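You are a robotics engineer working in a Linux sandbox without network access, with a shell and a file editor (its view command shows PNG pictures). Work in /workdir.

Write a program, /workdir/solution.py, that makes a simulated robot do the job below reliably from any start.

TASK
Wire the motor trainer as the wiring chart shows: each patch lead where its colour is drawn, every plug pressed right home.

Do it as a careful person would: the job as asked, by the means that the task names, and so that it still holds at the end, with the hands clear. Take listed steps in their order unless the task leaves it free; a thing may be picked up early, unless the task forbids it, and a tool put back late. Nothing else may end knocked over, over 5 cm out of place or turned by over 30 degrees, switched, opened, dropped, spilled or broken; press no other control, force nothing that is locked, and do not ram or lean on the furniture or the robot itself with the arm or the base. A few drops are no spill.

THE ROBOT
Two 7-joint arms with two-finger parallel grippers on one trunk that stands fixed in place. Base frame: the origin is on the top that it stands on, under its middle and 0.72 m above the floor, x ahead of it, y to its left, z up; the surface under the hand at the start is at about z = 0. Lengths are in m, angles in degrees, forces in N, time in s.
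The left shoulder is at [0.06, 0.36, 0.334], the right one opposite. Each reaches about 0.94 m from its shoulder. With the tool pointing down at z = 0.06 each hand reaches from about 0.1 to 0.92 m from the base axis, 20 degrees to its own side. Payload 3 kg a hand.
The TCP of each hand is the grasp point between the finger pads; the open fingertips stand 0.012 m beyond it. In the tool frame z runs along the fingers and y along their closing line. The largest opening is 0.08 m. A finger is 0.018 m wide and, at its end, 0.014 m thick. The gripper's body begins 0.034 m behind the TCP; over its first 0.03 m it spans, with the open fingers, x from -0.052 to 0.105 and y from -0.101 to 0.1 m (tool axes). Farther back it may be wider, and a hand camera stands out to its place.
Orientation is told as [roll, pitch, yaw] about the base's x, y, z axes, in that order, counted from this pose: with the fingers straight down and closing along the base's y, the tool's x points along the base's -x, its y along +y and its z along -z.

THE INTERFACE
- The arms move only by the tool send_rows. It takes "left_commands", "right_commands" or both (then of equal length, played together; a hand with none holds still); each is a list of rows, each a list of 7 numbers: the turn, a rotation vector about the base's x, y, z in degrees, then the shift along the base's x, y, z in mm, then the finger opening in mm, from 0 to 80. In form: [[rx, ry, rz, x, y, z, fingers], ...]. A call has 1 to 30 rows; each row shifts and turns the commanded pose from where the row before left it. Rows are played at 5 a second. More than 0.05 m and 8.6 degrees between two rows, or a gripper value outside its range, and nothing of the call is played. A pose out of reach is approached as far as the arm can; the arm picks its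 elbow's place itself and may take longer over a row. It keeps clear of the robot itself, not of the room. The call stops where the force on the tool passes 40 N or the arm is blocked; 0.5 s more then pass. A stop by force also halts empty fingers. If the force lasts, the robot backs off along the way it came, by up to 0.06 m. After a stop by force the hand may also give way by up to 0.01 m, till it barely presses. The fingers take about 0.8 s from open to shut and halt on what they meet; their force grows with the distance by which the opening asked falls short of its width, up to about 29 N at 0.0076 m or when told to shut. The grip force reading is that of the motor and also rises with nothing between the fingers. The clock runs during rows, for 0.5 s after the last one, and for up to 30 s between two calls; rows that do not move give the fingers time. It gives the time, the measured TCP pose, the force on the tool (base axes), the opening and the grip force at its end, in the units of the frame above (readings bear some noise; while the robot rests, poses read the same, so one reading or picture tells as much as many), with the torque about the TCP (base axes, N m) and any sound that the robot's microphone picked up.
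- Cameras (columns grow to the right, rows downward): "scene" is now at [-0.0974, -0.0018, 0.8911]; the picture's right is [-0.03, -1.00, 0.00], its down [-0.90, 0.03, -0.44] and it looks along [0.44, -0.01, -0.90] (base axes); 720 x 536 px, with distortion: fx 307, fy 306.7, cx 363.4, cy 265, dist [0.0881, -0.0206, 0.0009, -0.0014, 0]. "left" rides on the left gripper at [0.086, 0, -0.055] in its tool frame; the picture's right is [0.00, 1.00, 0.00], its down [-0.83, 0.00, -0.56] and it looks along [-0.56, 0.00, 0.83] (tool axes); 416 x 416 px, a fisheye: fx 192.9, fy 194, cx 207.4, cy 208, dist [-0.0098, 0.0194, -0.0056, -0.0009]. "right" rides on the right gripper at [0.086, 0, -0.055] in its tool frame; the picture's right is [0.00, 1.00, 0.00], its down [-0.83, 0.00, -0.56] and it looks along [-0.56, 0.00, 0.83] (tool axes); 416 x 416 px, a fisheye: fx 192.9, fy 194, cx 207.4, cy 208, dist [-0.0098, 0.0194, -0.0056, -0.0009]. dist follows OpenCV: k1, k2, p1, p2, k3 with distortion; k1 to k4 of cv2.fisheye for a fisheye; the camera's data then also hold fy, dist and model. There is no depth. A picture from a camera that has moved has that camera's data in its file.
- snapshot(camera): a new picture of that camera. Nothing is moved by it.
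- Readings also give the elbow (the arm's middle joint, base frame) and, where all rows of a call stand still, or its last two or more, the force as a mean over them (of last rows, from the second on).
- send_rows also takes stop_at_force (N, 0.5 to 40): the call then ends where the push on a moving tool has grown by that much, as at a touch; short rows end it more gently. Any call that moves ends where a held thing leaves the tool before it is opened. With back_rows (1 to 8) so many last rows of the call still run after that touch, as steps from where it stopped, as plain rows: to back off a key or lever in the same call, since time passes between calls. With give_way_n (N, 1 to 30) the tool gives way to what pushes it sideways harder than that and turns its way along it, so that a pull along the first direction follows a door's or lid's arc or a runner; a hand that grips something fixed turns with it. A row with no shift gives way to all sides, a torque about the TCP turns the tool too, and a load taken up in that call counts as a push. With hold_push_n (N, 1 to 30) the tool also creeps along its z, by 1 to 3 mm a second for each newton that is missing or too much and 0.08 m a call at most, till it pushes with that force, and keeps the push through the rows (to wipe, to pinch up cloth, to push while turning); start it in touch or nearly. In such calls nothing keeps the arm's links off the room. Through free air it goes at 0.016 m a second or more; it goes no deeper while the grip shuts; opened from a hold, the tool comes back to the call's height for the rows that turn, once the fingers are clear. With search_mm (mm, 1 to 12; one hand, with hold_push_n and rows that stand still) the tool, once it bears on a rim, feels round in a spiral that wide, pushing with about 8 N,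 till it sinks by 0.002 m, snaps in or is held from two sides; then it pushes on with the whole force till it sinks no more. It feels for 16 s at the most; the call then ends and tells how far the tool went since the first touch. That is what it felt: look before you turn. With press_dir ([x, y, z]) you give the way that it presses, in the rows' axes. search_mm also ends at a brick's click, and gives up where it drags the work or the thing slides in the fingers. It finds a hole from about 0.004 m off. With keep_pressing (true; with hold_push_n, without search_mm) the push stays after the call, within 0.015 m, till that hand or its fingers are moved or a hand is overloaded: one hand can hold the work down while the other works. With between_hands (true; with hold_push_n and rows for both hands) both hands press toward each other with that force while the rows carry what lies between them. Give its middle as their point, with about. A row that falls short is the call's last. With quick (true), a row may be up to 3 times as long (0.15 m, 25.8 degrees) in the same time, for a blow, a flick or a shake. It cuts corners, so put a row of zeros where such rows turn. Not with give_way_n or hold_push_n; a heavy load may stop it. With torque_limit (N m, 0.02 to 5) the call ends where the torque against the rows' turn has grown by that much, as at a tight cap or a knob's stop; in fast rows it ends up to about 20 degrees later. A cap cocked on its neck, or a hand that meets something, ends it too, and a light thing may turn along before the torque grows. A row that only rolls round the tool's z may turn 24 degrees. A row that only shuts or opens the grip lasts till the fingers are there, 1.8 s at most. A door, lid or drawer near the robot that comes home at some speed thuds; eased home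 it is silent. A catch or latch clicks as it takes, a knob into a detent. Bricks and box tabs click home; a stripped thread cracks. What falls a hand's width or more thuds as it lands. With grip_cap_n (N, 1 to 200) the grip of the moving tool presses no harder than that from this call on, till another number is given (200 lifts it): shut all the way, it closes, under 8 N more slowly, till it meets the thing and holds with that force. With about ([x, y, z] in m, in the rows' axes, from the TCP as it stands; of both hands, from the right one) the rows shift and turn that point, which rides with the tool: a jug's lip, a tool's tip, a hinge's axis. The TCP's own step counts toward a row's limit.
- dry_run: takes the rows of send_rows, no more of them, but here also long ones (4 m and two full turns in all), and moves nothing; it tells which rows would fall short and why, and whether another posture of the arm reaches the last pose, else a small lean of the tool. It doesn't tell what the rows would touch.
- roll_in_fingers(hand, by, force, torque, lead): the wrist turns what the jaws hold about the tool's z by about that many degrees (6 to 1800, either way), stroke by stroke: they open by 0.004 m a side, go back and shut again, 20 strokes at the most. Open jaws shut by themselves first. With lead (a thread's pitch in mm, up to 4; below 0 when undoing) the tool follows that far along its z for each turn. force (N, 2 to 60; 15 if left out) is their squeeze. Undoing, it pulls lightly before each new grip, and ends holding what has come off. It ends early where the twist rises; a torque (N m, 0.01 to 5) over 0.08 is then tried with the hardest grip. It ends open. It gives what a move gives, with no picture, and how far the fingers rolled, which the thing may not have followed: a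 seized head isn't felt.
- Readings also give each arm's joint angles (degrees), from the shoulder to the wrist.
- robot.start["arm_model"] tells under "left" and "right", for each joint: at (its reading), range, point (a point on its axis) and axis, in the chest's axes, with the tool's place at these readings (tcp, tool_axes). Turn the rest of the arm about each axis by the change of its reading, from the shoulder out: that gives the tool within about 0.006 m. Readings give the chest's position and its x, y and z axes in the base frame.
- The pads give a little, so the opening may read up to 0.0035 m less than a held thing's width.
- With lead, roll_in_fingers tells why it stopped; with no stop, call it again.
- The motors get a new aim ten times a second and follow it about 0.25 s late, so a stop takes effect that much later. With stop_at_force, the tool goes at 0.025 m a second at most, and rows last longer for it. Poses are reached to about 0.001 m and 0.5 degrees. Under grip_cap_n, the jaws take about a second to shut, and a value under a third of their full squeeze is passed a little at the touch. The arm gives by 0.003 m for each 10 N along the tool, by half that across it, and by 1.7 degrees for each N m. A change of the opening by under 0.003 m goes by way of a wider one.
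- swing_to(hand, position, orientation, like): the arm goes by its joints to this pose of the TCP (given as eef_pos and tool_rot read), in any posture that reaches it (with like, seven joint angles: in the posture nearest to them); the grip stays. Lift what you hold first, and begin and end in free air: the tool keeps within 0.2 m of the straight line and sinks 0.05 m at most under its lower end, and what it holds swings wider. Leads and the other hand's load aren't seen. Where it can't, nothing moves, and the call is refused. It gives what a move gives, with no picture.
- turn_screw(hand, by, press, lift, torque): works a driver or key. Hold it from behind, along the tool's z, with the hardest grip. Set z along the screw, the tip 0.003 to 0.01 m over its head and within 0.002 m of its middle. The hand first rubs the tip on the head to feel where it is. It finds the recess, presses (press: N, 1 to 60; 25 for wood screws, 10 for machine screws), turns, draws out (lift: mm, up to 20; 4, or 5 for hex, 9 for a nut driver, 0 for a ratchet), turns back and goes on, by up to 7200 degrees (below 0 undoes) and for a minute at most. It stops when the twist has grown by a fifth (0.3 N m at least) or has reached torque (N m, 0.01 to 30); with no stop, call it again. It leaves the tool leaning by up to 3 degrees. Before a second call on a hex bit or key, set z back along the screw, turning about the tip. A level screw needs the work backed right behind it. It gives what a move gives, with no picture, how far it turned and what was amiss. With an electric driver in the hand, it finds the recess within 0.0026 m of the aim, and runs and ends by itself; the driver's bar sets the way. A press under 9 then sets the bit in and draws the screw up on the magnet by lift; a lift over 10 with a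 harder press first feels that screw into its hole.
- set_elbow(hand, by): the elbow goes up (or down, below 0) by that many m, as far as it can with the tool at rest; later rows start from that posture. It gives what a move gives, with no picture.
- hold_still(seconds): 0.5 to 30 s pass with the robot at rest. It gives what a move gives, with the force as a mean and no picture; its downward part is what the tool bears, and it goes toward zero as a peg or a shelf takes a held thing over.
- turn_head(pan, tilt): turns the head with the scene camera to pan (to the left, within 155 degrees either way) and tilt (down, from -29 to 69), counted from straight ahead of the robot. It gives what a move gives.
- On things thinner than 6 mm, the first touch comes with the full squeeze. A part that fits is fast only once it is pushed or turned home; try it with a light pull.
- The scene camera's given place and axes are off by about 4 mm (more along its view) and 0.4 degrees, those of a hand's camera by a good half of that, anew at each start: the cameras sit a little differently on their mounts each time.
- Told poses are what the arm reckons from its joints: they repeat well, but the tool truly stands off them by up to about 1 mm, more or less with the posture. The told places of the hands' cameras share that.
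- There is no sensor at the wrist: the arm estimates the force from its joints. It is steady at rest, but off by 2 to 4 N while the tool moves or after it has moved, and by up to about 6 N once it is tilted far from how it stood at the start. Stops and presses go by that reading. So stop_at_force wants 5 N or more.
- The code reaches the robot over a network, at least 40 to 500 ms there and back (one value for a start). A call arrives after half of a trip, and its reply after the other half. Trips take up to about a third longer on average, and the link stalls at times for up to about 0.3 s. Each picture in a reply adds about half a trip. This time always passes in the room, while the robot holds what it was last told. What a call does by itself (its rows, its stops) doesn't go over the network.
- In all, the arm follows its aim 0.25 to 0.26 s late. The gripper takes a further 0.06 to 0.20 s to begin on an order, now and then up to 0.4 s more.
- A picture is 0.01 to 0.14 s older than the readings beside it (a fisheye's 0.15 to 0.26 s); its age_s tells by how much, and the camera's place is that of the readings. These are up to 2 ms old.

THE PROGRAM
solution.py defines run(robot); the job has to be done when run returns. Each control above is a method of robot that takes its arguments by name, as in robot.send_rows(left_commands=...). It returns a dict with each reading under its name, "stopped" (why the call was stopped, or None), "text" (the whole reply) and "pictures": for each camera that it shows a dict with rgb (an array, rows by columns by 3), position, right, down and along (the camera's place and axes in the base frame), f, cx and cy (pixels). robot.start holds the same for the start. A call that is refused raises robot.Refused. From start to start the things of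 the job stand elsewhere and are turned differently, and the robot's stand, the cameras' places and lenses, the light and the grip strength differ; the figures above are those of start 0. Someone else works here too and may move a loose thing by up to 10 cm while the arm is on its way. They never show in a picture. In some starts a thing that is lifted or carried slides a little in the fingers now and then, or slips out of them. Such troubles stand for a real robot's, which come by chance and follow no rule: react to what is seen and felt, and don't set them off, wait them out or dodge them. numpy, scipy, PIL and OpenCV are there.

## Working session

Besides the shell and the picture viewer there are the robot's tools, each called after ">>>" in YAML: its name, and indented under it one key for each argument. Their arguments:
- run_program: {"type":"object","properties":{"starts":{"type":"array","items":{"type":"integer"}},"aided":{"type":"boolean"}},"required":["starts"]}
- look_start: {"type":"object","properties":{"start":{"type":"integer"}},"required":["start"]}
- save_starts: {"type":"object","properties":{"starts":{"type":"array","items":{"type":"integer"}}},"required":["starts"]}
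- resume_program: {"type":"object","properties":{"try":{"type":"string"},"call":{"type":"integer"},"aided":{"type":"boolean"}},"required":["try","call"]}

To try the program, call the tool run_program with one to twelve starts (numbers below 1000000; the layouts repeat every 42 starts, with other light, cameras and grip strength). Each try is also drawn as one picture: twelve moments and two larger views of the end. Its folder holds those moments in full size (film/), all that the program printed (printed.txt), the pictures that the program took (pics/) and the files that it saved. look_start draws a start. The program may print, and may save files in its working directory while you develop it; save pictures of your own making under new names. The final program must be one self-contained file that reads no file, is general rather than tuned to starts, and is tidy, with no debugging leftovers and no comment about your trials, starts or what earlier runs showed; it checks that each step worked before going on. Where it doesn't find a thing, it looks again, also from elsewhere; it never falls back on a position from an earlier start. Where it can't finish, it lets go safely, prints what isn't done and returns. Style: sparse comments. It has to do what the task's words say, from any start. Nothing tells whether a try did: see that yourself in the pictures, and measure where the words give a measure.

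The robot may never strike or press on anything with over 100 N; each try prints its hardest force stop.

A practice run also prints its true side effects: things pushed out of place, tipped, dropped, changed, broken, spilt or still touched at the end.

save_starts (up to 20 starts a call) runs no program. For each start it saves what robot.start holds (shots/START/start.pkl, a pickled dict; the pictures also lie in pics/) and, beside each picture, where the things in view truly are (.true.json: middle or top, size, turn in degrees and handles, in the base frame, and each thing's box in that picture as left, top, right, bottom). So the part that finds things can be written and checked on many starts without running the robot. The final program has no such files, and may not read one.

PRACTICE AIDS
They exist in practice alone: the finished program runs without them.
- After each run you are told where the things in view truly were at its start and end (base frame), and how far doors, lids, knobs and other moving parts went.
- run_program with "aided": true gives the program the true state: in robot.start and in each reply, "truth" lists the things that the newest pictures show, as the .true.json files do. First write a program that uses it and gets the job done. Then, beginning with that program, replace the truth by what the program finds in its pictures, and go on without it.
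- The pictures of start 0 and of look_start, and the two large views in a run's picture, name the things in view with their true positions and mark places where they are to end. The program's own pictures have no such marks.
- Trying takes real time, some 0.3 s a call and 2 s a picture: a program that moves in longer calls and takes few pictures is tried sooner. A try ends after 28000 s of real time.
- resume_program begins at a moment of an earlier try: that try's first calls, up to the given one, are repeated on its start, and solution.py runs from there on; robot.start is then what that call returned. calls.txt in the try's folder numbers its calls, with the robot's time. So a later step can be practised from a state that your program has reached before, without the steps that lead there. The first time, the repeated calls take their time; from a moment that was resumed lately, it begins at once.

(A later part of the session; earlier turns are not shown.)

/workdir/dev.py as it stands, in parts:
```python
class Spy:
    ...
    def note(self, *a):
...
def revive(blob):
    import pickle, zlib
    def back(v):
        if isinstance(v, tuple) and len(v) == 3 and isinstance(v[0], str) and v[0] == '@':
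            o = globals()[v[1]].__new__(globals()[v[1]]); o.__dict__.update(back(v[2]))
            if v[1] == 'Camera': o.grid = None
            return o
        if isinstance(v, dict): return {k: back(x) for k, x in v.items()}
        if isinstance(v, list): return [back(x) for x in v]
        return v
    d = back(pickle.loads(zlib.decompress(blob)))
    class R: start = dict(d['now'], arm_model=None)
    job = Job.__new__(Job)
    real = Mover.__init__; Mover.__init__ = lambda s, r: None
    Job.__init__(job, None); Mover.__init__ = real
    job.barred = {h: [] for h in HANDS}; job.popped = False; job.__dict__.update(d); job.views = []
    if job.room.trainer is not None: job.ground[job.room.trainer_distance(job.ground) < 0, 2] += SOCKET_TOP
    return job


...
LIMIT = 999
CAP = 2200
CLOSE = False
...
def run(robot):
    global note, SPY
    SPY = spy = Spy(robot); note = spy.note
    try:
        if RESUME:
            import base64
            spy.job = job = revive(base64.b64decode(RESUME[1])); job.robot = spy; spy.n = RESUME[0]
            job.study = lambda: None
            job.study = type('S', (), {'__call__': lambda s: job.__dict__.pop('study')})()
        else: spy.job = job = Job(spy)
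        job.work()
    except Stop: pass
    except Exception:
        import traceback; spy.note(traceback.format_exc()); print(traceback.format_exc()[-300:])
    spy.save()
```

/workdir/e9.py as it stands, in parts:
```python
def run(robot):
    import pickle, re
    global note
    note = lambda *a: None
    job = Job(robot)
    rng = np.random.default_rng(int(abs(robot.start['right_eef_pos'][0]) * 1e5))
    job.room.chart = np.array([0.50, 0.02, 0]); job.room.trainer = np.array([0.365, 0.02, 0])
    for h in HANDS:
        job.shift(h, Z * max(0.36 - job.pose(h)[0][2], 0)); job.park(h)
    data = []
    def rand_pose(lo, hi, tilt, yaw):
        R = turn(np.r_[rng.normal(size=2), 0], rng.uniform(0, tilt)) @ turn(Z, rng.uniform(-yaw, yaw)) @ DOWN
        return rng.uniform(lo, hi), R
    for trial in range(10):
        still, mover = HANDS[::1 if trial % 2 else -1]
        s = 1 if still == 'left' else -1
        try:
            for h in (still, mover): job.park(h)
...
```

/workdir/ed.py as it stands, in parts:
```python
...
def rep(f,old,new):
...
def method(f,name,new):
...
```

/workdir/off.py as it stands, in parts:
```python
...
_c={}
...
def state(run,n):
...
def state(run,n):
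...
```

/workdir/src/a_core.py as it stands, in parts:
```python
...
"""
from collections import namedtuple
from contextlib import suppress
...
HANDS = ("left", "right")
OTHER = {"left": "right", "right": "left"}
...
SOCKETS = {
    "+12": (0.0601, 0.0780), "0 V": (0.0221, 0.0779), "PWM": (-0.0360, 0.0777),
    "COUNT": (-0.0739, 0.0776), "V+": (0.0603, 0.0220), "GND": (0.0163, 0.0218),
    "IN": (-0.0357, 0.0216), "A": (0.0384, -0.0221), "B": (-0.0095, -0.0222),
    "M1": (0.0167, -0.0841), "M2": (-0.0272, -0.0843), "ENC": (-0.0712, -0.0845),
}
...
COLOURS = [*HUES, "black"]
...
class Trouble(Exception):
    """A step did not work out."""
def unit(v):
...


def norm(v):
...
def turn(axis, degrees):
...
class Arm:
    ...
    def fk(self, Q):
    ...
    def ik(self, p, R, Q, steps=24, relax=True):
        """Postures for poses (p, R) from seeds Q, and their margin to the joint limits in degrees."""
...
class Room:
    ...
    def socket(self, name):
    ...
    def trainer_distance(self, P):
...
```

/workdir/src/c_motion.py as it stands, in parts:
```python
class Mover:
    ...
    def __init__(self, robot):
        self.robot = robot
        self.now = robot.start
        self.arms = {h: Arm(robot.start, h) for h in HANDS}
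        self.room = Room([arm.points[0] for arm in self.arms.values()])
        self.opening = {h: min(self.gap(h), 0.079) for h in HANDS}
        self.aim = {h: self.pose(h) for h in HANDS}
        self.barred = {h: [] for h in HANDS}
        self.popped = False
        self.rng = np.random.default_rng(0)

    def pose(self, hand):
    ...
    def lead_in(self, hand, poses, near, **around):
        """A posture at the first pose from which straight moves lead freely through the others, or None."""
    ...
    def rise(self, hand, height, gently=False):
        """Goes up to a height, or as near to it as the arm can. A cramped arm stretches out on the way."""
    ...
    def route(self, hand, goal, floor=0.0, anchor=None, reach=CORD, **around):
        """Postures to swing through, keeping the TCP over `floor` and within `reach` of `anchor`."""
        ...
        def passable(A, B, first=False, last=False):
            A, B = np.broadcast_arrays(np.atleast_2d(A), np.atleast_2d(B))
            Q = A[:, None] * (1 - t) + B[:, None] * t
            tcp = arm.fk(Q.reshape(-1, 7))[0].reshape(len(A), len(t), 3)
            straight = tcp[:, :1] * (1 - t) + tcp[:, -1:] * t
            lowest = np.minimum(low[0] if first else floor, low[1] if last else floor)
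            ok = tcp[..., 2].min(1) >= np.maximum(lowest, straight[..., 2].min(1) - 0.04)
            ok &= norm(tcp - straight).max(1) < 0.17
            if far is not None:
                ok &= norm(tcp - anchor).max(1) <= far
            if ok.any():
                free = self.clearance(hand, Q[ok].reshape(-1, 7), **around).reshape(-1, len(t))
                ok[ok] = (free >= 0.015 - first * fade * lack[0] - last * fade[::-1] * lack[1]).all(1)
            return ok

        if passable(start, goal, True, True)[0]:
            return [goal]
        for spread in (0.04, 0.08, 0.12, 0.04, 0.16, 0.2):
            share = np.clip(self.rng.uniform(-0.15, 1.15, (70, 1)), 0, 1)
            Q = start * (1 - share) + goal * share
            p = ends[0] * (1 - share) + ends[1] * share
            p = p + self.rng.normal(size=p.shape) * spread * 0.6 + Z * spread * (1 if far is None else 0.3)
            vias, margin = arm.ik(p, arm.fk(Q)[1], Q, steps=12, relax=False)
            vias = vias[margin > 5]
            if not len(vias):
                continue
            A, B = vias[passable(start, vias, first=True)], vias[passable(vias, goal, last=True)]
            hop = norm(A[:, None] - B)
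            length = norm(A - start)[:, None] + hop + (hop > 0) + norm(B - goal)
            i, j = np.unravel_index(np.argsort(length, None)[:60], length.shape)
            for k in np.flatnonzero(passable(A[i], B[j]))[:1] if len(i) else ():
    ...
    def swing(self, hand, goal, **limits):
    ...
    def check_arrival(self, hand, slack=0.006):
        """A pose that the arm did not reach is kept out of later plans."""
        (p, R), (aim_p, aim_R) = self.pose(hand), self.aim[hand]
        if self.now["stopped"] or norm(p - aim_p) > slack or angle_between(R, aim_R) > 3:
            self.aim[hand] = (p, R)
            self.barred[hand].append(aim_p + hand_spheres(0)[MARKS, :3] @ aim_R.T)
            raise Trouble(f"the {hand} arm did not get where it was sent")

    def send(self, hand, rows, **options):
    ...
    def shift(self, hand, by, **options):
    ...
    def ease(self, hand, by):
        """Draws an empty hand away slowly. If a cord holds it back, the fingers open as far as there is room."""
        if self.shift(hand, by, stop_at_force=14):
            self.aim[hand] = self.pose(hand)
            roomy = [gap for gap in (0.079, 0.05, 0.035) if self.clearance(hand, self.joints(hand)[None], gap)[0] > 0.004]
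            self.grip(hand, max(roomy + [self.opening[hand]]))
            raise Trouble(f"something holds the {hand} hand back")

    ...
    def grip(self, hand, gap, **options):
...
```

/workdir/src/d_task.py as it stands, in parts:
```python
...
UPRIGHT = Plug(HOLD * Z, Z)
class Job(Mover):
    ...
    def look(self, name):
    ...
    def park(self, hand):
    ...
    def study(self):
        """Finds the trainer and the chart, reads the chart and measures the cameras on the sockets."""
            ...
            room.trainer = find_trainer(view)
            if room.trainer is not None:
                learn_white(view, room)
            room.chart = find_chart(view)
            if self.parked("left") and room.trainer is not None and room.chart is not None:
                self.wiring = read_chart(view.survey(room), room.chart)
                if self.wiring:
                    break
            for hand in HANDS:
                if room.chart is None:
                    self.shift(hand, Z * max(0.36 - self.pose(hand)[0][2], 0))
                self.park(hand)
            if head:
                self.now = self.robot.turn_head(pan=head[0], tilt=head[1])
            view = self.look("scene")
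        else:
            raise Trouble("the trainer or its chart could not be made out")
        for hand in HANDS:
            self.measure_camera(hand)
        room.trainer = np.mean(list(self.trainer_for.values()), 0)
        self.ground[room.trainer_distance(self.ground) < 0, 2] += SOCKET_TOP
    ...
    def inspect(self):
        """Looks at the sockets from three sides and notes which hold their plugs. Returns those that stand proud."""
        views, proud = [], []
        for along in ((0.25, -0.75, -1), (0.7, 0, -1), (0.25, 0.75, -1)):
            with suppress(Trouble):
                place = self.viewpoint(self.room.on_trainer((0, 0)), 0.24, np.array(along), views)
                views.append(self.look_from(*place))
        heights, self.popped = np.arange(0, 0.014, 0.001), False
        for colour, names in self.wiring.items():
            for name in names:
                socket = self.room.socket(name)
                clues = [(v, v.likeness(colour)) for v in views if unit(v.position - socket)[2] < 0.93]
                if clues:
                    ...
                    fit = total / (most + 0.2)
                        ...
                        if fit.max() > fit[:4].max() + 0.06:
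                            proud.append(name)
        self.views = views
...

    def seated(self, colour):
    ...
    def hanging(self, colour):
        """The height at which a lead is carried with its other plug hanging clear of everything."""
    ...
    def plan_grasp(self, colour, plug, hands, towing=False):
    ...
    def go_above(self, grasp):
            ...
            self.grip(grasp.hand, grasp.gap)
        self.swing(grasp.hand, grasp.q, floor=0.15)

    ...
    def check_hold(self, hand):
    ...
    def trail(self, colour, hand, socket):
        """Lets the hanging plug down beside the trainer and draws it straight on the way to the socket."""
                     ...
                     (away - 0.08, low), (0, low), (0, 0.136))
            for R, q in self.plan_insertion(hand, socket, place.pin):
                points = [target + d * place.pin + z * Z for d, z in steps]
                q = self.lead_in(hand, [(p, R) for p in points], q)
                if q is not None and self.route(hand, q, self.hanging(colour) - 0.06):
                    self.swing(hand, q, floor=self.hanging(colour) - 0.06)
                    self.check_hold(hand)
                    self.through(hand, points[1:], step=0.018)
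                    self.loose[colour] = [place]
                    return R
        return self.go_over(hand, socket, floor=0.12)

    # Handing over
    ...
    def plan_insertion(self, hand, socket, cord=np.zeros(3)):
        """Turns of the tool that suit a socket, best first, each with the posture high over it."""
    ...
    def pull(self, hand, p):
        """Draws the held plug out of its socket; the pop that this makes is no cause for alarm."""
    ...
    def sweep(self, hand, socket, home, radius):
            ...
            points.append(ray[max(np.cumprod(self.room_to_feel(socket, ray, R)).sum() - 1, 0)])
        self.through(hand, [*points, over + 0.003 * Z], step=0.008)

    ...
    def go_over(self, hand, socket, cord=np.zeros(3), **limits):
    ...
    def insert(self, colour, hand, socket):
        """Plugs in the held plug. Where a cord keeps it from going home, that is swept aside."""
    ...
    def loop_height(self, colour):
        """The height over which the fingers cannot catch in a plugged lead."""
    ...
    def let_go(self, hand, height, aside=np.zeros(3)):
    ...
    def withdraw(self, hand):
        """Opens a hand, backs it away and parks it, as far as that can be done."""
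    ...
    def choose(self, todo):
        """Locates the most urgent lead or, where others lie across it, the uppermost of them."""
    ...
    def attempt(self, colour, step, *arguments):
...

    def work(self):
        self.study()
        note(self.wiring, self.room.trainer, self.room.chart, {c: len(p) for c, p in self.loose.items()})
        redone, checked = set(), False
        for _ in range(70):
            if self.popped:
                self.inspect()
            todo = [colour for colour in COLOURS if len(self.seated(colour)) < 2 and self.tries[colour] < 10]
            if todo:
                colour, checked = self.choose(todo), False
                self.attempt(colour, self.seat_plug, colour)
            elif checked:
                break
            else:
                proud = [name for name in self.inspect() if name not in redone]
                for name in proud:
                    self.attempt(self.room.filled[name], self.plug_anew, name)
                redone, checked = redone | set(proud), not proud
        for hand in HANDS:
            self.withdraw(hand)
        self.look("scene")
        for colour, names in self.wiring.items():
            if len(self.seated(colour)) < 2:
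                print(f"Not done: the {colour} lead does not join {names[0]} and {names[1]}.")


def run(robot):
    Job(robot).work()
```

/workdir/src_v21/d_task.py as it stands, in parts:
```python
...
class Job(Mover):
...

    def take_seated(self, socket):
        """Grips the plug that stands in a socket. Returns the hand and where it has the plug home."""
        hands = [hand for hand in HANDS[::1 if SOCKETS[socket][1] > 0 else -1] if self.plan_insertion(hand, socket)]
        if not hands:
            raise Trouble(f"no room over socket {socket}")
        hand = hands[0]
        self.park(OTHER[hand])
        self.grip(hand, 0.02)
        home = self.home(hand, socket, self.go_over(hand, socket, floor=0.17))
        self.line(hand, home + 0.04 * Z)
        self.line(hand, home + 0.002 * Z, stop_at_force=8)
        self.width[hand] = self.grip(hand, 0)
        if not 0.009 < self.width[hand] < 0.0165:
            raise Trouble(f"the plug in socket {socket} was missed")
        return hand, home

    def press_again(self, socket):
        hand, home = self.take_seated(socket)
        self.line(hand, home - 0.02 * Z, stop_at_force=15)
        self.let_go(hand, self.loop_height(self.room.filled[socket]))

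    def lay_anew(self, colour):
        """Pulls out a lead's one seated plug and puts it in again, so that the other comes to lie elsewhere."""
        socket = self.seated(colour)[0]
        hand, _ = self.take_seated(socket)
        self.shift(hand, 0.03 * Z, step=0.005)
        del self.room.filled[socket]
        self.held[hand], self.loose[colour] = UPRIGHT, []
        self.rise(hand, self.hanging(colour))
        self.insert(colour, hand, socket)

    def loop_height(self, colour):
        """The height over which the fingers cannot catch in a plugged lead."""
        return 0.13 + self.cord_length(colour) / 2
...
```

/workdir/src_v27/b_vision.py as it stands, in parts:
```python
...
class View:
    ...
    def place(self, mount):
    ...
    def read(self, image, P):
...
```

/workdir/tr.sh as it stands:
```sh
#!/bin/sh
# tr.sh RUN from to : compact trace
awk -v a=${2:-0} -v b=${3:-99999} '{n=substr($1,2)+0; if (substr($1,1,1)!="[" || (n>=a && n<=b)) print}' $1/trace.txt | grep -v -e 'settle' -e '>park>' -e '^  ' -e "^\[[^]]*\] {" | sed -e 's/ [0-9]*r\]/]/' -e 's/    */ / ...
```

```bash
cd /workdir && for d in runs/027_start* runs/028_start*; do echo "$d trail: $(grep -c 'trail>through' $d/trace.txt) fallback: $(grep -c 'trail>go_over' $d/trace.txt) draw_in fb: $(grep -c 'draw_in>go_over' $d/trace.txt) anew: $(grep -c 'plug_anew>pull' $d/trace.txt) sweeps: $(grep -c 'sweep>through' $d/trace.txt) tow: $(grep -c 'cost.*None' $d/trace.txt)"; done; grep -h 'trail>swing' runs/028_start{7,11,19,20,25}/trace.txt | cut -c1-110 | awk '{$2="";$3="";print}' | head -50
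```

```text
runs/027_start14 trail: 14 fallback: 0 draw_in fb: 0 anew: 3 sweeps: 6 tow: 1
runs/027_start15 trail: 12 fallback: 0 draw_in fb: 0 anew: 1 sweeps: 0 tow: 1
runs/027_start18 trail: 14 fallback: 0 draw_in fb: 0 anew: 1 sweeps: 0 tow: 3
runs/027_start19 trail: 14 fallback: 0 draw_in fb: 0 anew: 1 sweeps: 16 tow: 3
runs/027_start2 trail: 12 fallback: 0 draw_in fb: 0 anew: 0 sweeps: 2 tow: 2
runs/027_start27 trail: 12 fallback: 0 draw_in fb: 0 anew: 1 sweeps: 2 tow: 16
runs/027_start3 trail: 14 fallback: 0 draw_in fb: 0 anew: 1 sweeps: 0 tow: 3
runs/027_start7 trail: 14 fallback: 0 draw_in fb: 0 anew: 1 sweeps: 6 tow: 2
runs/028_start11 trail: 12 fallback: 0 draw_in fb: 0 anew: 0 sweeps: 0 tow: 2
runs/028_start19 trail: 12 fallback: 1 draw_in fb: 0 anew: 2 sweeps: 0 tow: 6
runs/028_start20 trail: 14 fallback: 0 draw_in fb: 0 anew: 1 sweeps: 0 tow: 2
runs/028_start25 trail: 12 fallback: 0 draw_in fb: 0 anew: 0 sweeps: 4 tow: 4
runs/028_start38 trail: 14 fallback: 2 draw_in fb: 0 anew: 3 sweeps: 12 tow: 7
runs/028_start7 trail: 14 fallback: 0 draw_in fb: 0 anew: 1 sweeps: 0 tow: 2
[72   insert>trail>swing r [0.465, -0.2844, 0.4395] [0, 0, -30] F [-0.5, 1.4, -1.4] gap 0.0108
[175   insert>trail>swing l [0.4303, 0.3495, 0.4401] [0, 0, 45] F [-0.8, -0.9, -0.6] gap 0.0106
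[271   insert>trail>swing l [0.4721, 0.3696, 0.4401] [0, 0, 45] F [0.1, -1.3, 0.2] gap 0.0108
[392   insert>trail>swing r [0.5093, -0.2844, 0.4397] [0, 0, -30] F [-1.1, 1.0, -0.4] gap 0.0112
[493   insert>trail>swing l [0.416, 0.339, 0.4403] [0, 0, 45] F [0.9, -0.1, -1.1] gap 0.0108
[588   REFUSED swing_to insert>trail>swing it found no way there; nothing moved {'hand': 'left', 'p
[589   insert>trail>swing>line l [0.3973, -0.0868, 0.5486] [-21, 29, -1] F [1.2, 0.7, 0.2] gap
[590   insert>trail>swing>line l [0.3495, -0.157, 0.5427] [-18, 15, -30] F [2.2, 0.7, -0.9] gap
[591   insert>trail>swing>line l [0.2984, -0.2173, 0.5398] [-13, 6, -57] F [1.5, 1.4, 0.2] gap
[592   insert>trail>swing>line l [0.2497, -0.2663, 0.5394] [-6, 1, -82] F [3.9, 1.1, -0.2] gap
[593   insert>trail>swing>line l [0.2063, -0.3027, 0.5344] [0, 0, -105] F [2.1, 0.6, -1.6] gap
[630   plug_anew>insert>trail>swing r [0.4314, -0.302, 0.5343] [0, 0, -30] F [-2.3, 1.5, -0.6]
[72   insert>trail>swing r [0.1864, 0.2355, 0.4398] [0, 0, 150] F [-4.2, 2.3, 1.3] gap 0.0107
[194   insert>trail>swing r [0.4236, -0.3046, 0.4403] [0, 0, -45] F [-4.1, 1.4, 0.0] gap 0.0107
[292   insert>trail>swing l [0.386, 0.353, 0.4403] [0, 0, 45] F [0.2, -0.4, -0.7] gap 0.0107
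[394   insert>trail>swing r [0.5173, -0.3028, 0.44] [0, 0, -30] F [-5.8, -1.2, 1.1] gap 0.0107
[519   insert>trail>swing l [0.4148, 0.337, 0.4403] [0, 0, 45] F [0.3, 0.1, -0.7] gap 0.0107
[656   insert>trail>swing r [0.4297, -0.3029, 0.5347] [0, 0, -30] F [-4.6, 1.9, 0.7] gap 0.0107
[70   insert>trail>swing l [0.4242, 0.3928, 0.4402] [0, 0, 45] F [0.0, -1.3, 0.7] gap 0.0108
[171   REFUSED swing_to insert>trail>swing it found no way there; nothing moved {'hand': 'right', 'po
[172   insert>trail>swing>line r [0.4044, 0.1061, 0.4619] [27, 26, 10] F [-0.9, -3.6, -1.7] gap 0
[173   insert>trail>swing>line r [0.3825, 0.1792, 0.4682] [25, 11, 41] F [-1.4, -1.1, -0.2] gap 0
[174   insert>trail>swing>line r [0.3571, 0.2452, 0.4671] [17, 1, 70] F [-1.6, -0.7, 0.0] gap 0.0
[175   insert>trail>swing>line r [0.3279, 0.2993, 0.4582] [8, -2, 97] F [-0.3, -2.4, 0.3] gap 0.0
[176   insert>trail>swing>line r [0.2989, 0.3366, 0.4408] [0, 0, 120] F [-0.6, -1.1, 0.5] gap 0.0
[278   insert>trail>swing r [0.4641, -0.286, 0.4397] [0, 0, -30] F [-0.5, -0.6, 1.4] gap 0.0112
[433   insert>trail>swing l [0.3724, 0.3489, 0.4396] [0, 0, 45] F [0.0, -0.4, 1.4] gap 0.0108
[604   plug_anew>insert>trail>swing r [0.4303, -0.3036, 0.535] [0, 0, -30] F [-0.5, -0.6, -1.9]
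[752   insert>trail>swing r [0.425, -0.3159, 0.4403] [0, 0, -45] F [-0.9, 0.1, -0.8] gap 0.0108
[74   insert>trail>swing r [0.4318, -0.3544, 0.4397] [0, 0, -45] F [-0.1, -1.2, 0.3] gap 0.0109
[179   insert>trail>swing l [0.4734, 0.3373, 0.4399] [0, 0, 45] F [-1.2, -1.1, 0.1] gap 0.0109
[274   insert>trail>swing l [0.5117, 0.3372, 0.4404] [0, 0, 45] F [-0.9, -0.3, -0.2] gap 0.0109
[307   plug_anew>insert>trail>swing l [0.5116, 0.3387, 0.4401] [0, 0, 45] F [-0.2, -2.4, -0.9] ga
[438   insert>trail>swing l [0.4655, 0.337, 0.4396] [0, 0, 45] F [-0.7, -1.3, 0.2] gap 0.0113
[541   insert>trail>swing r [0.4372, -0.3415, 0.4396] [0, 0, -45] F [1.5, -1.3, 0.8] gap 0.0107
[666   insert>trail>swing r [0.3799, -0.3037, 0.5347] [0, 0, -30] F [0.1, -0.2, 0.4] gap 0.0109
[72   insert>trail>swing r [0.1988, 0.2889, 0.4401] [0, 0, 135] F [0.1, 0.2, -1.7] gap 0.011
[237   insert>trail>swing r [0.4845, -0.3194, 0.4397] [0, 0, -30] F [-1.5, 1.2, -1.3] gap 0.011
[367   insert>trail>swing r [0.468, -0.3031, 0.44] [0, 0, -30] F [-0.4, 1.2, -1.2] gap 0.011
[476   insert>trail>swing l [0.4308, 0.3505, 0.4402] [0, 0, 45] F [-0.3, -2.8, -1.7] gap 0.0106
[599   insert>trail>swing l [0.4652, 0.3372, 0.4401] [0, 0, 45] F [-0.2, 0.5, -3.2] gap 0.011
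[724   insert>trail>swing r [0.3369, -0.3147, 0.5344] [0, 0, -30] F [0.5, -0.4, -2.2] gap 0.011
```

```bash
cd /workdir && for d in runs/027_start* runs/028_start*; do echo "$d: $(awk '/=====/{c=$NF} /cost/{k=$0; sub(/.*cost/,"",k)} /plug_anew>pull/{printf "%s[%s](%s) ", $1, c, k}' $d/trace.txt)"; done; cat ed.py; cat build.sh
```

```text
runs/027_start14: [140[blue]( 7.765886611823257 A) [912[orange]( 1.2736765348569108 COUNT) [945[orange]( 1.2736765348569108 COUNT) 
runs/027_start15: [796[orange]( 1.0256845740296523 COUNT) 
runs/027_start18: [273[blue]( inf None) 
runs/027_start19: [817[orange]( inf None) 
runs/027_start2: 
runs/027_start27: [1117[red]( inf None) 
runs/027_start3: [663[orange]( inf None) 
runs/027_start7: [734[orange]( inf None) 
runs/028_start11: 
runs/028_start19: [602[orange]( inf None) [834[green]( 1.0182851424913684 B) 
runs/028_start20: [305[red]( inf None) 
runs/028_start25: 
runs/028_start38: [559[green]( inf None) [713[yellow]( inf None) [888[red]( inf None) 
runs/028_start7: [628[orange]( inf None) 
# helper: replace a whole method / text in src files
import re
def rep(f,old,new):
    s=open('src/'+f).read(); assert s.count(old)==1,(s.count(old),old); open('src/'+f,'w').write(s.replace(old,new))
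def method(f,name,new):
    s=open('src/'+f).read(); m=re.search(r'^( *)def %s\('%name,s,re.M); ind=m.group(1)
    e=re.compile(r'\n\n+(?= {0,%d}\S)'%len(ind)).search(s,m.end()); end=e.start()+1 if e else len(s)
    new=new.strip('\n')+'\n' if new.strip() else ''
    if not new: end=e.end()
    open('src/'+f,'w').write(s[:m.start()]+new+s[end:])
#!/bin/sh
# build.sh [run call]
cd /workdir; cat src/a_core.py src/b_vision.py src/c_motion.py src/d_task.py dev.py > solution.py
if [ -n "$1" ]; then python3 -c "
import pickle,base64,sys
s=pickle.load(open('$1/states.pkl','rb'))[$2]
print('RESUME =',repr(($2,base64.b64encode(s).decode())))" >> solution.py; fi
python3 -m py_compile solution.py
```

```bash
cd /workdir && for a in "027_start14 895 975" "027_start15 780 830" "028_start19 815 870"; do set -- $a; echo == $1; sh tr.sh runs/$1 $2 $3 130 | grep -E '\] [+A-Z0][A-Z0-9+ ]* (red|black|blue|green|yellow|orange) |plug_anew>(line|grip|pull)|short|felt' | awk '!/ (red|black|blue|green|yellow|orange) / || $(NF-1)>=3'; done
```

```text
== 027_start14
[906 1600s] PWM yellow 0.32 13 1.39
[906 1600s] 0 V black 0.28 13 2.13
[907 1601s] plug_anew>grip l [0.4094, -0.0417, 0.1984] [25, -8, 31] F [-0.2, 0.2, 0.7] gap 0.0198 
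[909 1604s] plug_anew>line l [0.327, 0.0977, 0.0961] [0, 0, 30] F [-0.3, 0.2, 2.6] gap 0.0198 
[910 1606s] plug_anew>line l [0.3275, 0.098, 0.0578] [0, 0, 30] F [0.0, 0.8, 1.4] gap 0.0198 
[911 1608s] plug_anew>grip l [0.3276, 0.0979, 0.058] [0, 0, 30] F [0.8, -0.5, 1.7] gap 0.0108 
[912 1610s] plug_anew>pull>line l [0.3275, 0.0981, 0.0876] [0, 0, 30] F [-0.4, -0.1, -0.1] gap 0.0108 heard: pop 
[922 1624s] felt [0.0014 0.0014]
[924 1626s] short [ 0.0009  0.0005 -0.0001] True
[939 1650s] PWM yellow 0.47 10 1.32
[939 1650s] 0 V black 0.4 12 1.29
[940 1651s] plug_anew>grip l [0.3693, -0.0585, 0.1894] [26, -10, 17] F [-1.7, -0.3, 1.8] gap 0.0198 
[942 1654s] plug_anew>line l [0.3855, 0.0978, 0.0963] [0, 0, 15] F [-1.3, -0.6, 3.1] gap 0.0198 
[943 1656s] plug_anew>line l [0.3846, 0.0982, 0.0584] [0, 0, 15] F [-0.2, -1.5, 4.4] gap 0.0202 
[944 1658s] plug_anew>grip l [0.3847, 0.0978, 0.058] [0, 0, 15] F [0.2, -2.6, 4.5] gap 0.0115 
[945 1659s] plug_anew>pull>line l [0.384, 0.0984, 0.0878] [0, 0, 15] F [-0.1, -0.9, -0.5] gap 0.0115 heard: pop 
[955 1673s] felt [0.0015 0.0017]
[957 1676s] short [ 0.0005  0.0006 -0.0002] True
[972 1698s] 0 V black 0.24 12 2.21
== 027_start15
[790 1365s] 0 V black 0.45 13 1.31
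[791 1367s] plug_anew>grip l [0.403, -0.0295, 0.2114] [19, -9, 21] F [-0.8, -0.6, 0.3] gap 0.0196 
[793 1370s] plug_anew>line l [0.3859, 0.0969, 0.0963] [0, 0, 15] F [-2.2, -1.3, 2.0] gap 0.02 
[794 1372s] plug_anew>line l [0.3869, 0.0971, 0.0601] [0, 0, 15] F [-0.4, 0.4, 7.2] gap 0.0196 
[795 1373s] plug_anew>grip l [0.3872, 0.0974, 0.0602] [0, 0, 15] F [-1.4, 1.9, 7.5] gap 0.0112 
[796 1375s] plug_anew>pull>line l [0.3866, 0.0978, 0.0902] [0, 0, 15] F [0.1, -0.7, 0.2] gap 0.0112 heard: pop 
[806 1388s] felt [0.0043 0.0043]
[808 1391s] short [ 0.0004  0.0008 -0. ] True
== 028_start19
[828 1517s] M1 green 0.39 5 1.53
[828 1517s] 0 V black 0.37 13 2.31
[829 1519s] plug_anew>grip l [0.4015, -0.0226, 0.208] [18, -7, 29] F [0.4, 1.0, 1.1] gap 0.02 
[831 1522s] plug_anew>line l [0.3855, 0.0973, 0.0956] [0, 0, 15] F [-0.5, 0.1, 1.1] gap 0.02 
[832 1524s] plug_anew>line l [0.3854, 0.0967, 0.0579] [0, 0, 15] F [-0.1, 0.0, 2.6] gap 0.0198 
[833 1525s] plug_anew>grip l [0.3853, 0.0966, 0.0581] [0, 0, 15] F [0.1, -0.5, 2.4] gap 0.0112 
[834 1527s] plug_anew>pull>line l [0.3854, 0.0965, 0.0881] [0, 0, 15] F [0.2, 0.4, -0.9] gap 0.0112 heard: pop 
[845 1545s] felt [0.0019 0.0018]
[847 1547s] short [0.0005 0.0004 0.0153] False
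[848 1551s] short [0.0013 0.0016 0.0002] True
```

```bash
cd /workdir && cp -r src src_v28 && cat > p1.py <<'E'
from ed import *
import re
for f in ('c_motion.py','d_task.py'):
    s=open('src/'+f).read(); open('src/'+f,'w').write(s.replace('self.popped','self.jolted'))
s=open('dev.py').read(); open('dev.py','w').write(s.replace('job.popped','job.jolted').replace('CAP = 2200','CAP = 3600'))
rep('a_core.py','from collections import namedtuple','from collections import Counter, namedtuple')
rep('c_motion.py','''            ok &= norm(tcp - straight).max(1) < 0.17
''','''            ok &= norm(tcp - straight).max(1) < 0.17
            if self.room.filled:
                funnels = ends[:, 2] - 0.005 + np.maximum(norm((tcp[:, :, None] - ends)[..., :2]) - 0.04, 0)
                among_cords = tcp[..., 2] < np.minimum(funnels.min(2), max(floor, 0.115))
                ok &= ~(among_cords & (self.room.trainer_distance(tcp * [1, 1, 0]) < 0.08)).any(1)
''')
rep('c_motion.py','''            vias, margin = arm.ik(p,''','''            p[::2, 2] = np.maximum(p[::2, 2], floor + 0.025)
            vias, margin = arm.ik(p,''')
rep('c_motion.py','''            self.aim[hand] = (p, R)
            self.barred''','''            self.aim[hand] = (p, R)
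            self.jolted |= bool(self.now["stopped"])
            self.barred''')
rep('c_motion.py','''            self.aim[hand] = self.pose(hand)
            roomy''','''            self.aim[hand], self.jolted = self.pose(hand), True
            roomy''')
method('c_motion.py','line','''
    def play(self, hand, poses, gap, step, rest=0, **options):
        """Moves straight from pose to pose without stopping at them."""
        rows, gap = [], 1000 * (self.opening[hand] if gap is None else gap)
        for (p0, R0), (p, R) in zip([self.aim[hand], *poses], poses):
            spin = Rotation.from_matrix(R @ R0.T).as_rotvec(degrees=True)
            n = int(np.ceil(max(norm(p - p0) / step, norm(spin) / 7, 1)))
            rows += [[*spin / n, *(p - p0) * 1000 / n, gap]] * n
        rows += [[0] * 6 + [gap]] * rest
        for i in range(0, len(rows), 30):
            if self.send(hand, rows[i:i + 30], **options):
                break
        self.aim[hand] = poses[-1]

    def line(self, hand, p, R=None, gap=None, step=0.025, **options):
        """Moves straight. With a force stop among the options, tells whether it touched."""
        p0, R = self.aim[hand][0], self.aim[hand][1] if R is None else R
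        self.play(hand, [(p, R)], gap, step, **options)
        if "stop_at_force" in options and self.now["stopped"]:
            way = unit(p - p0)
            self.aim[hand] = (p0 + way * ((self.pose(hand)[0] - p0) @ way), R)
            return True
        self.check_arrival(hand, 0.012 if "stop_at_force" in options else 0.006)
        return False
''')
method('c_motion.py','through','''
    def through(self, hand, poses, step):
        self.play(hand, poses, None, step)
        self.check_arrival(hand)
''')
rep('d_task.py','self.through(hand, [*points, over + 0.003 * Z], step=0.008)','self.through(hand, [(p, R) for p in (*points, over + 0.003 * Z)], step=0.008)')
rep('d_task.py','self.swing(grasp.hand, grasp.q, floor=0.15)','self.swing(grasp.hand, grasp.q, floor=0.17)')
rep('d_task.py','''            for R, q in self.plan_insertion(hand, socket, place.pin):
                points = [target + d * place.pin + z * Z for d, z in steps]
                q = self.lead_in(hand, [(p, R) for p in points], q)
                if q is not None and self.route(hand, q, self.hanging(colour) - 0.06):
                    self.swing(hand, q, floor=self.hanging(colour) - 0.06)
                    self.check_hold(hand)
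                    self.through(hand, points[1:], step=0.018)
''','''            points = [target + d * place.pin + z * Z for d, z in steps]
            outward = np.cross(points[0] - self.arms[hand].points[1], Z)
            for lean, (R, q) in product((0, 30), self.plan_insertion(hand, socket, place.pin)):
                poses = [(p, turn(outward, lean * share) @ R) for p, share in zip(points, (1, 0.8, 0.5, 0, 0, 0))]
                q = self.lead_in(hand, poses, q)
                if q is not None and self.route(hand, q, self.hanging(colour) - 0.06):
                    self.swing(hand, q, floor=self.hanging(colour) - 0.06)
                    self.check_hold(hand)
                    self.through(hand, poses[1:], step=0.018)
''')
method('d_task.py','plug_anew','''
    def take_seated(self, socket):
        """Grips the plug in a socket and returns the hand that holds it."""
        hands = [hand for hand in HANDS[::1 if SOCKETS[socket][1] > 0 else -1] if self.plan_insertion(hand, socket)]
        if not hands:
            raise Trouble(f"no room over socket {socket}")
        hand = hands[0]
        cord = unit(sum(self.room.socket(name) - self.room.socket(socket) for name in self.wiring[self.room.filled[socket]]))
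        self.park(OTHER[hand])
        self.grip(hand, 0.02)
        home = self.home(hand, socket, self.go_over(hand, socket, cord, floor=0.17))
        self.line(hand, home + 0.04 * Z)
        self.line(hand, home + 0.002 * Z, stop_at_force=8)
        self.width[hand] = self.grip(hand, 0)
        if not 0.009 < self.width[hand] < 0.0135:
            self.jolted |= self.width[hand] < 0.006
            raise Trouble(f"the plug in socket {socket} was missed")
        return hand

    def press_again(self, socket):
        hand = self.take_seated(socket)
        self.shift(hand, -0.018 * Z, stop_at_force=15)
        self.let_go(hand, self.loop_height(self.room.filled[socket]), aside=0.03 * self.aim[hand][1][:, 0])

    def plug_anew(self, socket):
        """Pulls a plug out and puts it in again, so that the lead's loose plug comes to lie elsewhere."""
        hand = self.take_seated(socket)
        self.pull(hand, self.pose(hand)[0] + 0.03 * Z)
        colour = self.room.filled.pop(socket)
        self.held[hand], self.loose[colour] = UPRIGHT, []
        self.rise(hand, self.hanging(colour))
        self.insert(colour, hand, socket)
''')
rep('d_task.py','''        popped = self.jolted
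        self.line(hand, p, step=0.006)
        self.jolted = popped''','''        jolted = self.jolted
        self.line(hand, p, step=0.006)
        self.jolted = jolted''')
method('d_task.py','work','''
    def work(self):
        self.study()
        note(self.wiring, self.room.trainer, self.room.chart, {c: len(p) for c, p in self.loose.items()})
        doubtful, pressed, checked = set(), Counter(), False
        for _ in range(110):
            if self.jolted:
                doubtful |= self.inspect() | set(self.room.filled)
            doubtful = {name for name in doubtful if name in self.room.filled and pressed[name] < 2}
            todo = [colour for colour in COLOURS if len(self.seated(colour)) < 2 and self.tries[colour] < 10]
            if todo:
                colour, checked = self.choose(todo), False
                self.attempt(colour, self.seat_plug, colour)
            elif doubtful:
                name, checked = min(doubtful), False
                doubtful.remove(name)
                pressed[name] += 1
                self.attempt(self.room.filled[name], self.press_again, name)
            elif checked:
                break
            else:
                doubtful, checked = {name for name in self.inspect() if not pressed[name]}, True
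        for hand in HANDS:
            self.withdraw(hand)
        self.look("scene")

    def report(self):
        if not self.wiring:
            print("Not done: no lead is plugged in.")
        for colour, names in (self.wiring or {}).items():
            if len(self.seated(colour)) < 2:
                print(f"Not done: the {colour} lead does not join {names[0]} and {names[1]}.")
''')
rep('d_task.py','views, proud = [], []','views, proud = [], set()')
rep('d_task.py','proud.append(name)','proud.add(name)')
rep('d_task.py','''        for hand in HANDS:
            self.withdraw(hand)
        self.look("scene")

''','''
    def finish(self):
        for hand in HANDS:
            self.withdraw(hand)
        self.look("scene")
''')
rep('d_task.py','''    def report(self):
''','')
rep('d_task.py','''    Job(robot).work()''','''    job = Job(robot)
    try:
        job.work()
    except Trouble as trouble:
        print(trouble)
    job.finish()''')
rep('../dev.py','''        job.work()
''','''        job.work(); job.finish()
''')
E
python3 p1.py && sed -n '/def work/,$p' src/d_task.py && ./build.sh; grep -n "'line'\|'shift'" dev.py
```

```text
    def work(self):
        self.study()
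        note(self.wiring, self.room.trainer, self.room.chart, {c: len(p) for c, p in self.loose.items()})
        doubtful, pressed, checked = set(), Counter(), False
        for _ in range(110):
            if self.jolted:
                doubtful |= self.inspect() | set(self.room.filled)
            doubtful = {name for name in doubtful if name in self.room.filled and pressed[name] < 2}
            todo = [colour for colour in COLOURS if len(self.seated(colour)) < 2 and self.tries[colour] < 10]
            if todo:
                colour, checked = self.choose(todo), False
                self.attempt(colour, self.seat_plug, colour)
            elif doubtful:
                name, checked = min(doubtful), False
                doubtful.remove(name)
                pressed[name] += 1
                self.attempt(self.room.filled[name], self.press_again, name)
            elif checked:
                break
            else:
                doubtful, checked = {name for name in self.inspect() if not pressed[name]}, True

    def finish(self):
        for hand in HANDS:
            self.withdraw(hand)
        self.look("scene")
        if not self.wiring:
            print("Not done: no lead is plugged in.")
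        for colour, names in (self.wiring or {}).items():
            if len(self.seated(colour)) < 2:
                print(f"Not done: the {colour} lead does not join {names[0]} and {names[1]}.")


def run(robot):
    job = Job(robot)
    try:
        job.work()
    except Trouble as trouble:
        print(trouble)
    job.finish()
26:            tag = '>'.join(n for n in names[::-1] if n not in ('seat_plug', 'look', 'send', 'look_from', 'shift', '_seat', 'wire', 'attempt', '_study', 'hop'))
```

```bash
cd /workdir && sed -i "s/'_study', 'hop')/'_study', 'hop', 'play')/" dev.py && cat > t30.py <<'E'
from off import *
import time
j=state('runs/028_start38',668)
j0=state('runs/028_start38',657)
j.now=dict(j.now); j.now['right_joint angles']=j0.now['right_joint angles']
j.swing=lambda h,q,**k: print('swing',np.degrees(q),j.arms[h].fk(q[None])[0], len(j.route(h,q,**k) or []))
j.check_hold=lambda h:None
j.through=lambda h,p,step: print([ (a,b[:,2]) for a,b in p])
t=time.time(); j.trail('yellow','right','PWM'); print(time.time()-t)
# the low swing
j=state('runs/028_start38',516)
g=j.plan_grasp('black',j.loose['black'][0],['right'])
for k in range(8):
    t=time.time(); p=j.route('right',g.q,floor=0.17); print(None if p is None else j.arms['right'].fk(np.array(p))[0].round(3).tolist(), round(time.time()-t,2))
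E
python3 t30.py; tail -5 runs/028_start7/trace.txt | cut -c1-120; grep -n 'snap.*inspect' runs/028_start7/trace.txt | cut -c1-100
```

```text
swing [ 53.048   33.0017  21.3294  68.235  -15.0406  50.938   -0.4444] [[0.3663 0.3872 0.44  ]] 1
[(array([0.3663, 0.3872, 0.32  ]), array([ 0.1543,  0.3764, -0.9135])), (array([0.3577, 0.3637, 0.21  ]), array([ 0.0982,  0.2395, -0.9659])), (array([0.3167, 0.2509, 0.1296]), array([ 0.,  0., -1.])), (array([0.2791, 0.1475, 0.1296]), array([ 0.,  0., -1.])), (array([0.2791, 0.1475, 0.136 ]), array([ 0.,  0., -1.]))]
1.296701431274414
[[0.421, -0.146, 0.195], [0.34, 0.08, 0.198], [0.26, 0.243, 0.073]] 0.25
[[0.296, -0.015, 0.303], [0.26, 0.243, 0.073]] 0.23
[[0.253, -0.027, 0.259], [0.26, 0.243, 0.073]] 0.24
[[0.381, -0.111, 0.195], [0.357, 0.08, 0.195], [0.26, 0.243, 0.073]] 0.11
[[0.406, -0.097, 0.195], [0.358, 0.09, 0.195], [0.26, 0.243, 0.073]] 0.12
[[0.443, -0.087, 0.195], [0.292, 0.186, 0.195], [0.26, 0.243, 0.073]] 0.09
[[0.446, -0.068, 0.21], [0.354, 0.118, 0.195], [0.26, 0.243, 0.073]] 0.21
[[0.423, -0.145, 0.195], [0.352, 0.083, 0.195], [0.26, 0.243, 0.073]] 0.1
[706 1483s 1427r]     withdraw>rise>ease>line l [0.4045, -0.039, 0.3004] [20, 4, 33] F [1.5, -0.1, -3.9] gap 0.0198 
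[707 1485s 1428r]     withdraw>grip l [0.4045, -0.039, 0.3002] [20, 4, 33] F [1.6, -0.2, -4.1] gap 0.079 
[708 1488s 1430r]     withdraw>park>swing l [0.3427, 0.273, 0.3407] [12, -1, 42] F [2.4, -1.1, -0.1] gap 0.079 
[709 1492s 1431r]     withdraw>park>swing l [0.2074, 0.8945, 0.4131] [-2, 4, 61] F [2.5, -0.8, -0.3] gap 0.079 
[710 1492s 1432r] snap 94 scene 
795:[698 1466s 1418r] snap 91 left inspect
798:[701 1472s 1421r] snap 92 left inspect
801:[704 1476s 1423r] snap 93 left inspect
```

```bash
cd /workdir && cat >> dev.py <<'E'
SHAKE = False
_inspect = Job.inspect
def _insp(self):
    global SHAKE
    r = _inspect(self)
    if SHAKE and len(self.room.filled) == 12:
        SHAKE = False; return set(self.room.filled)
    return r
Job.inspect = _insp
E
sed -i "s/'_study', 'hop', 'play')/'_study', 'hop', 'play', '_insp')/" dev.py; ./build.sh; echo "SHAKE=True" >> solution.py
```

```text
(no output)
```

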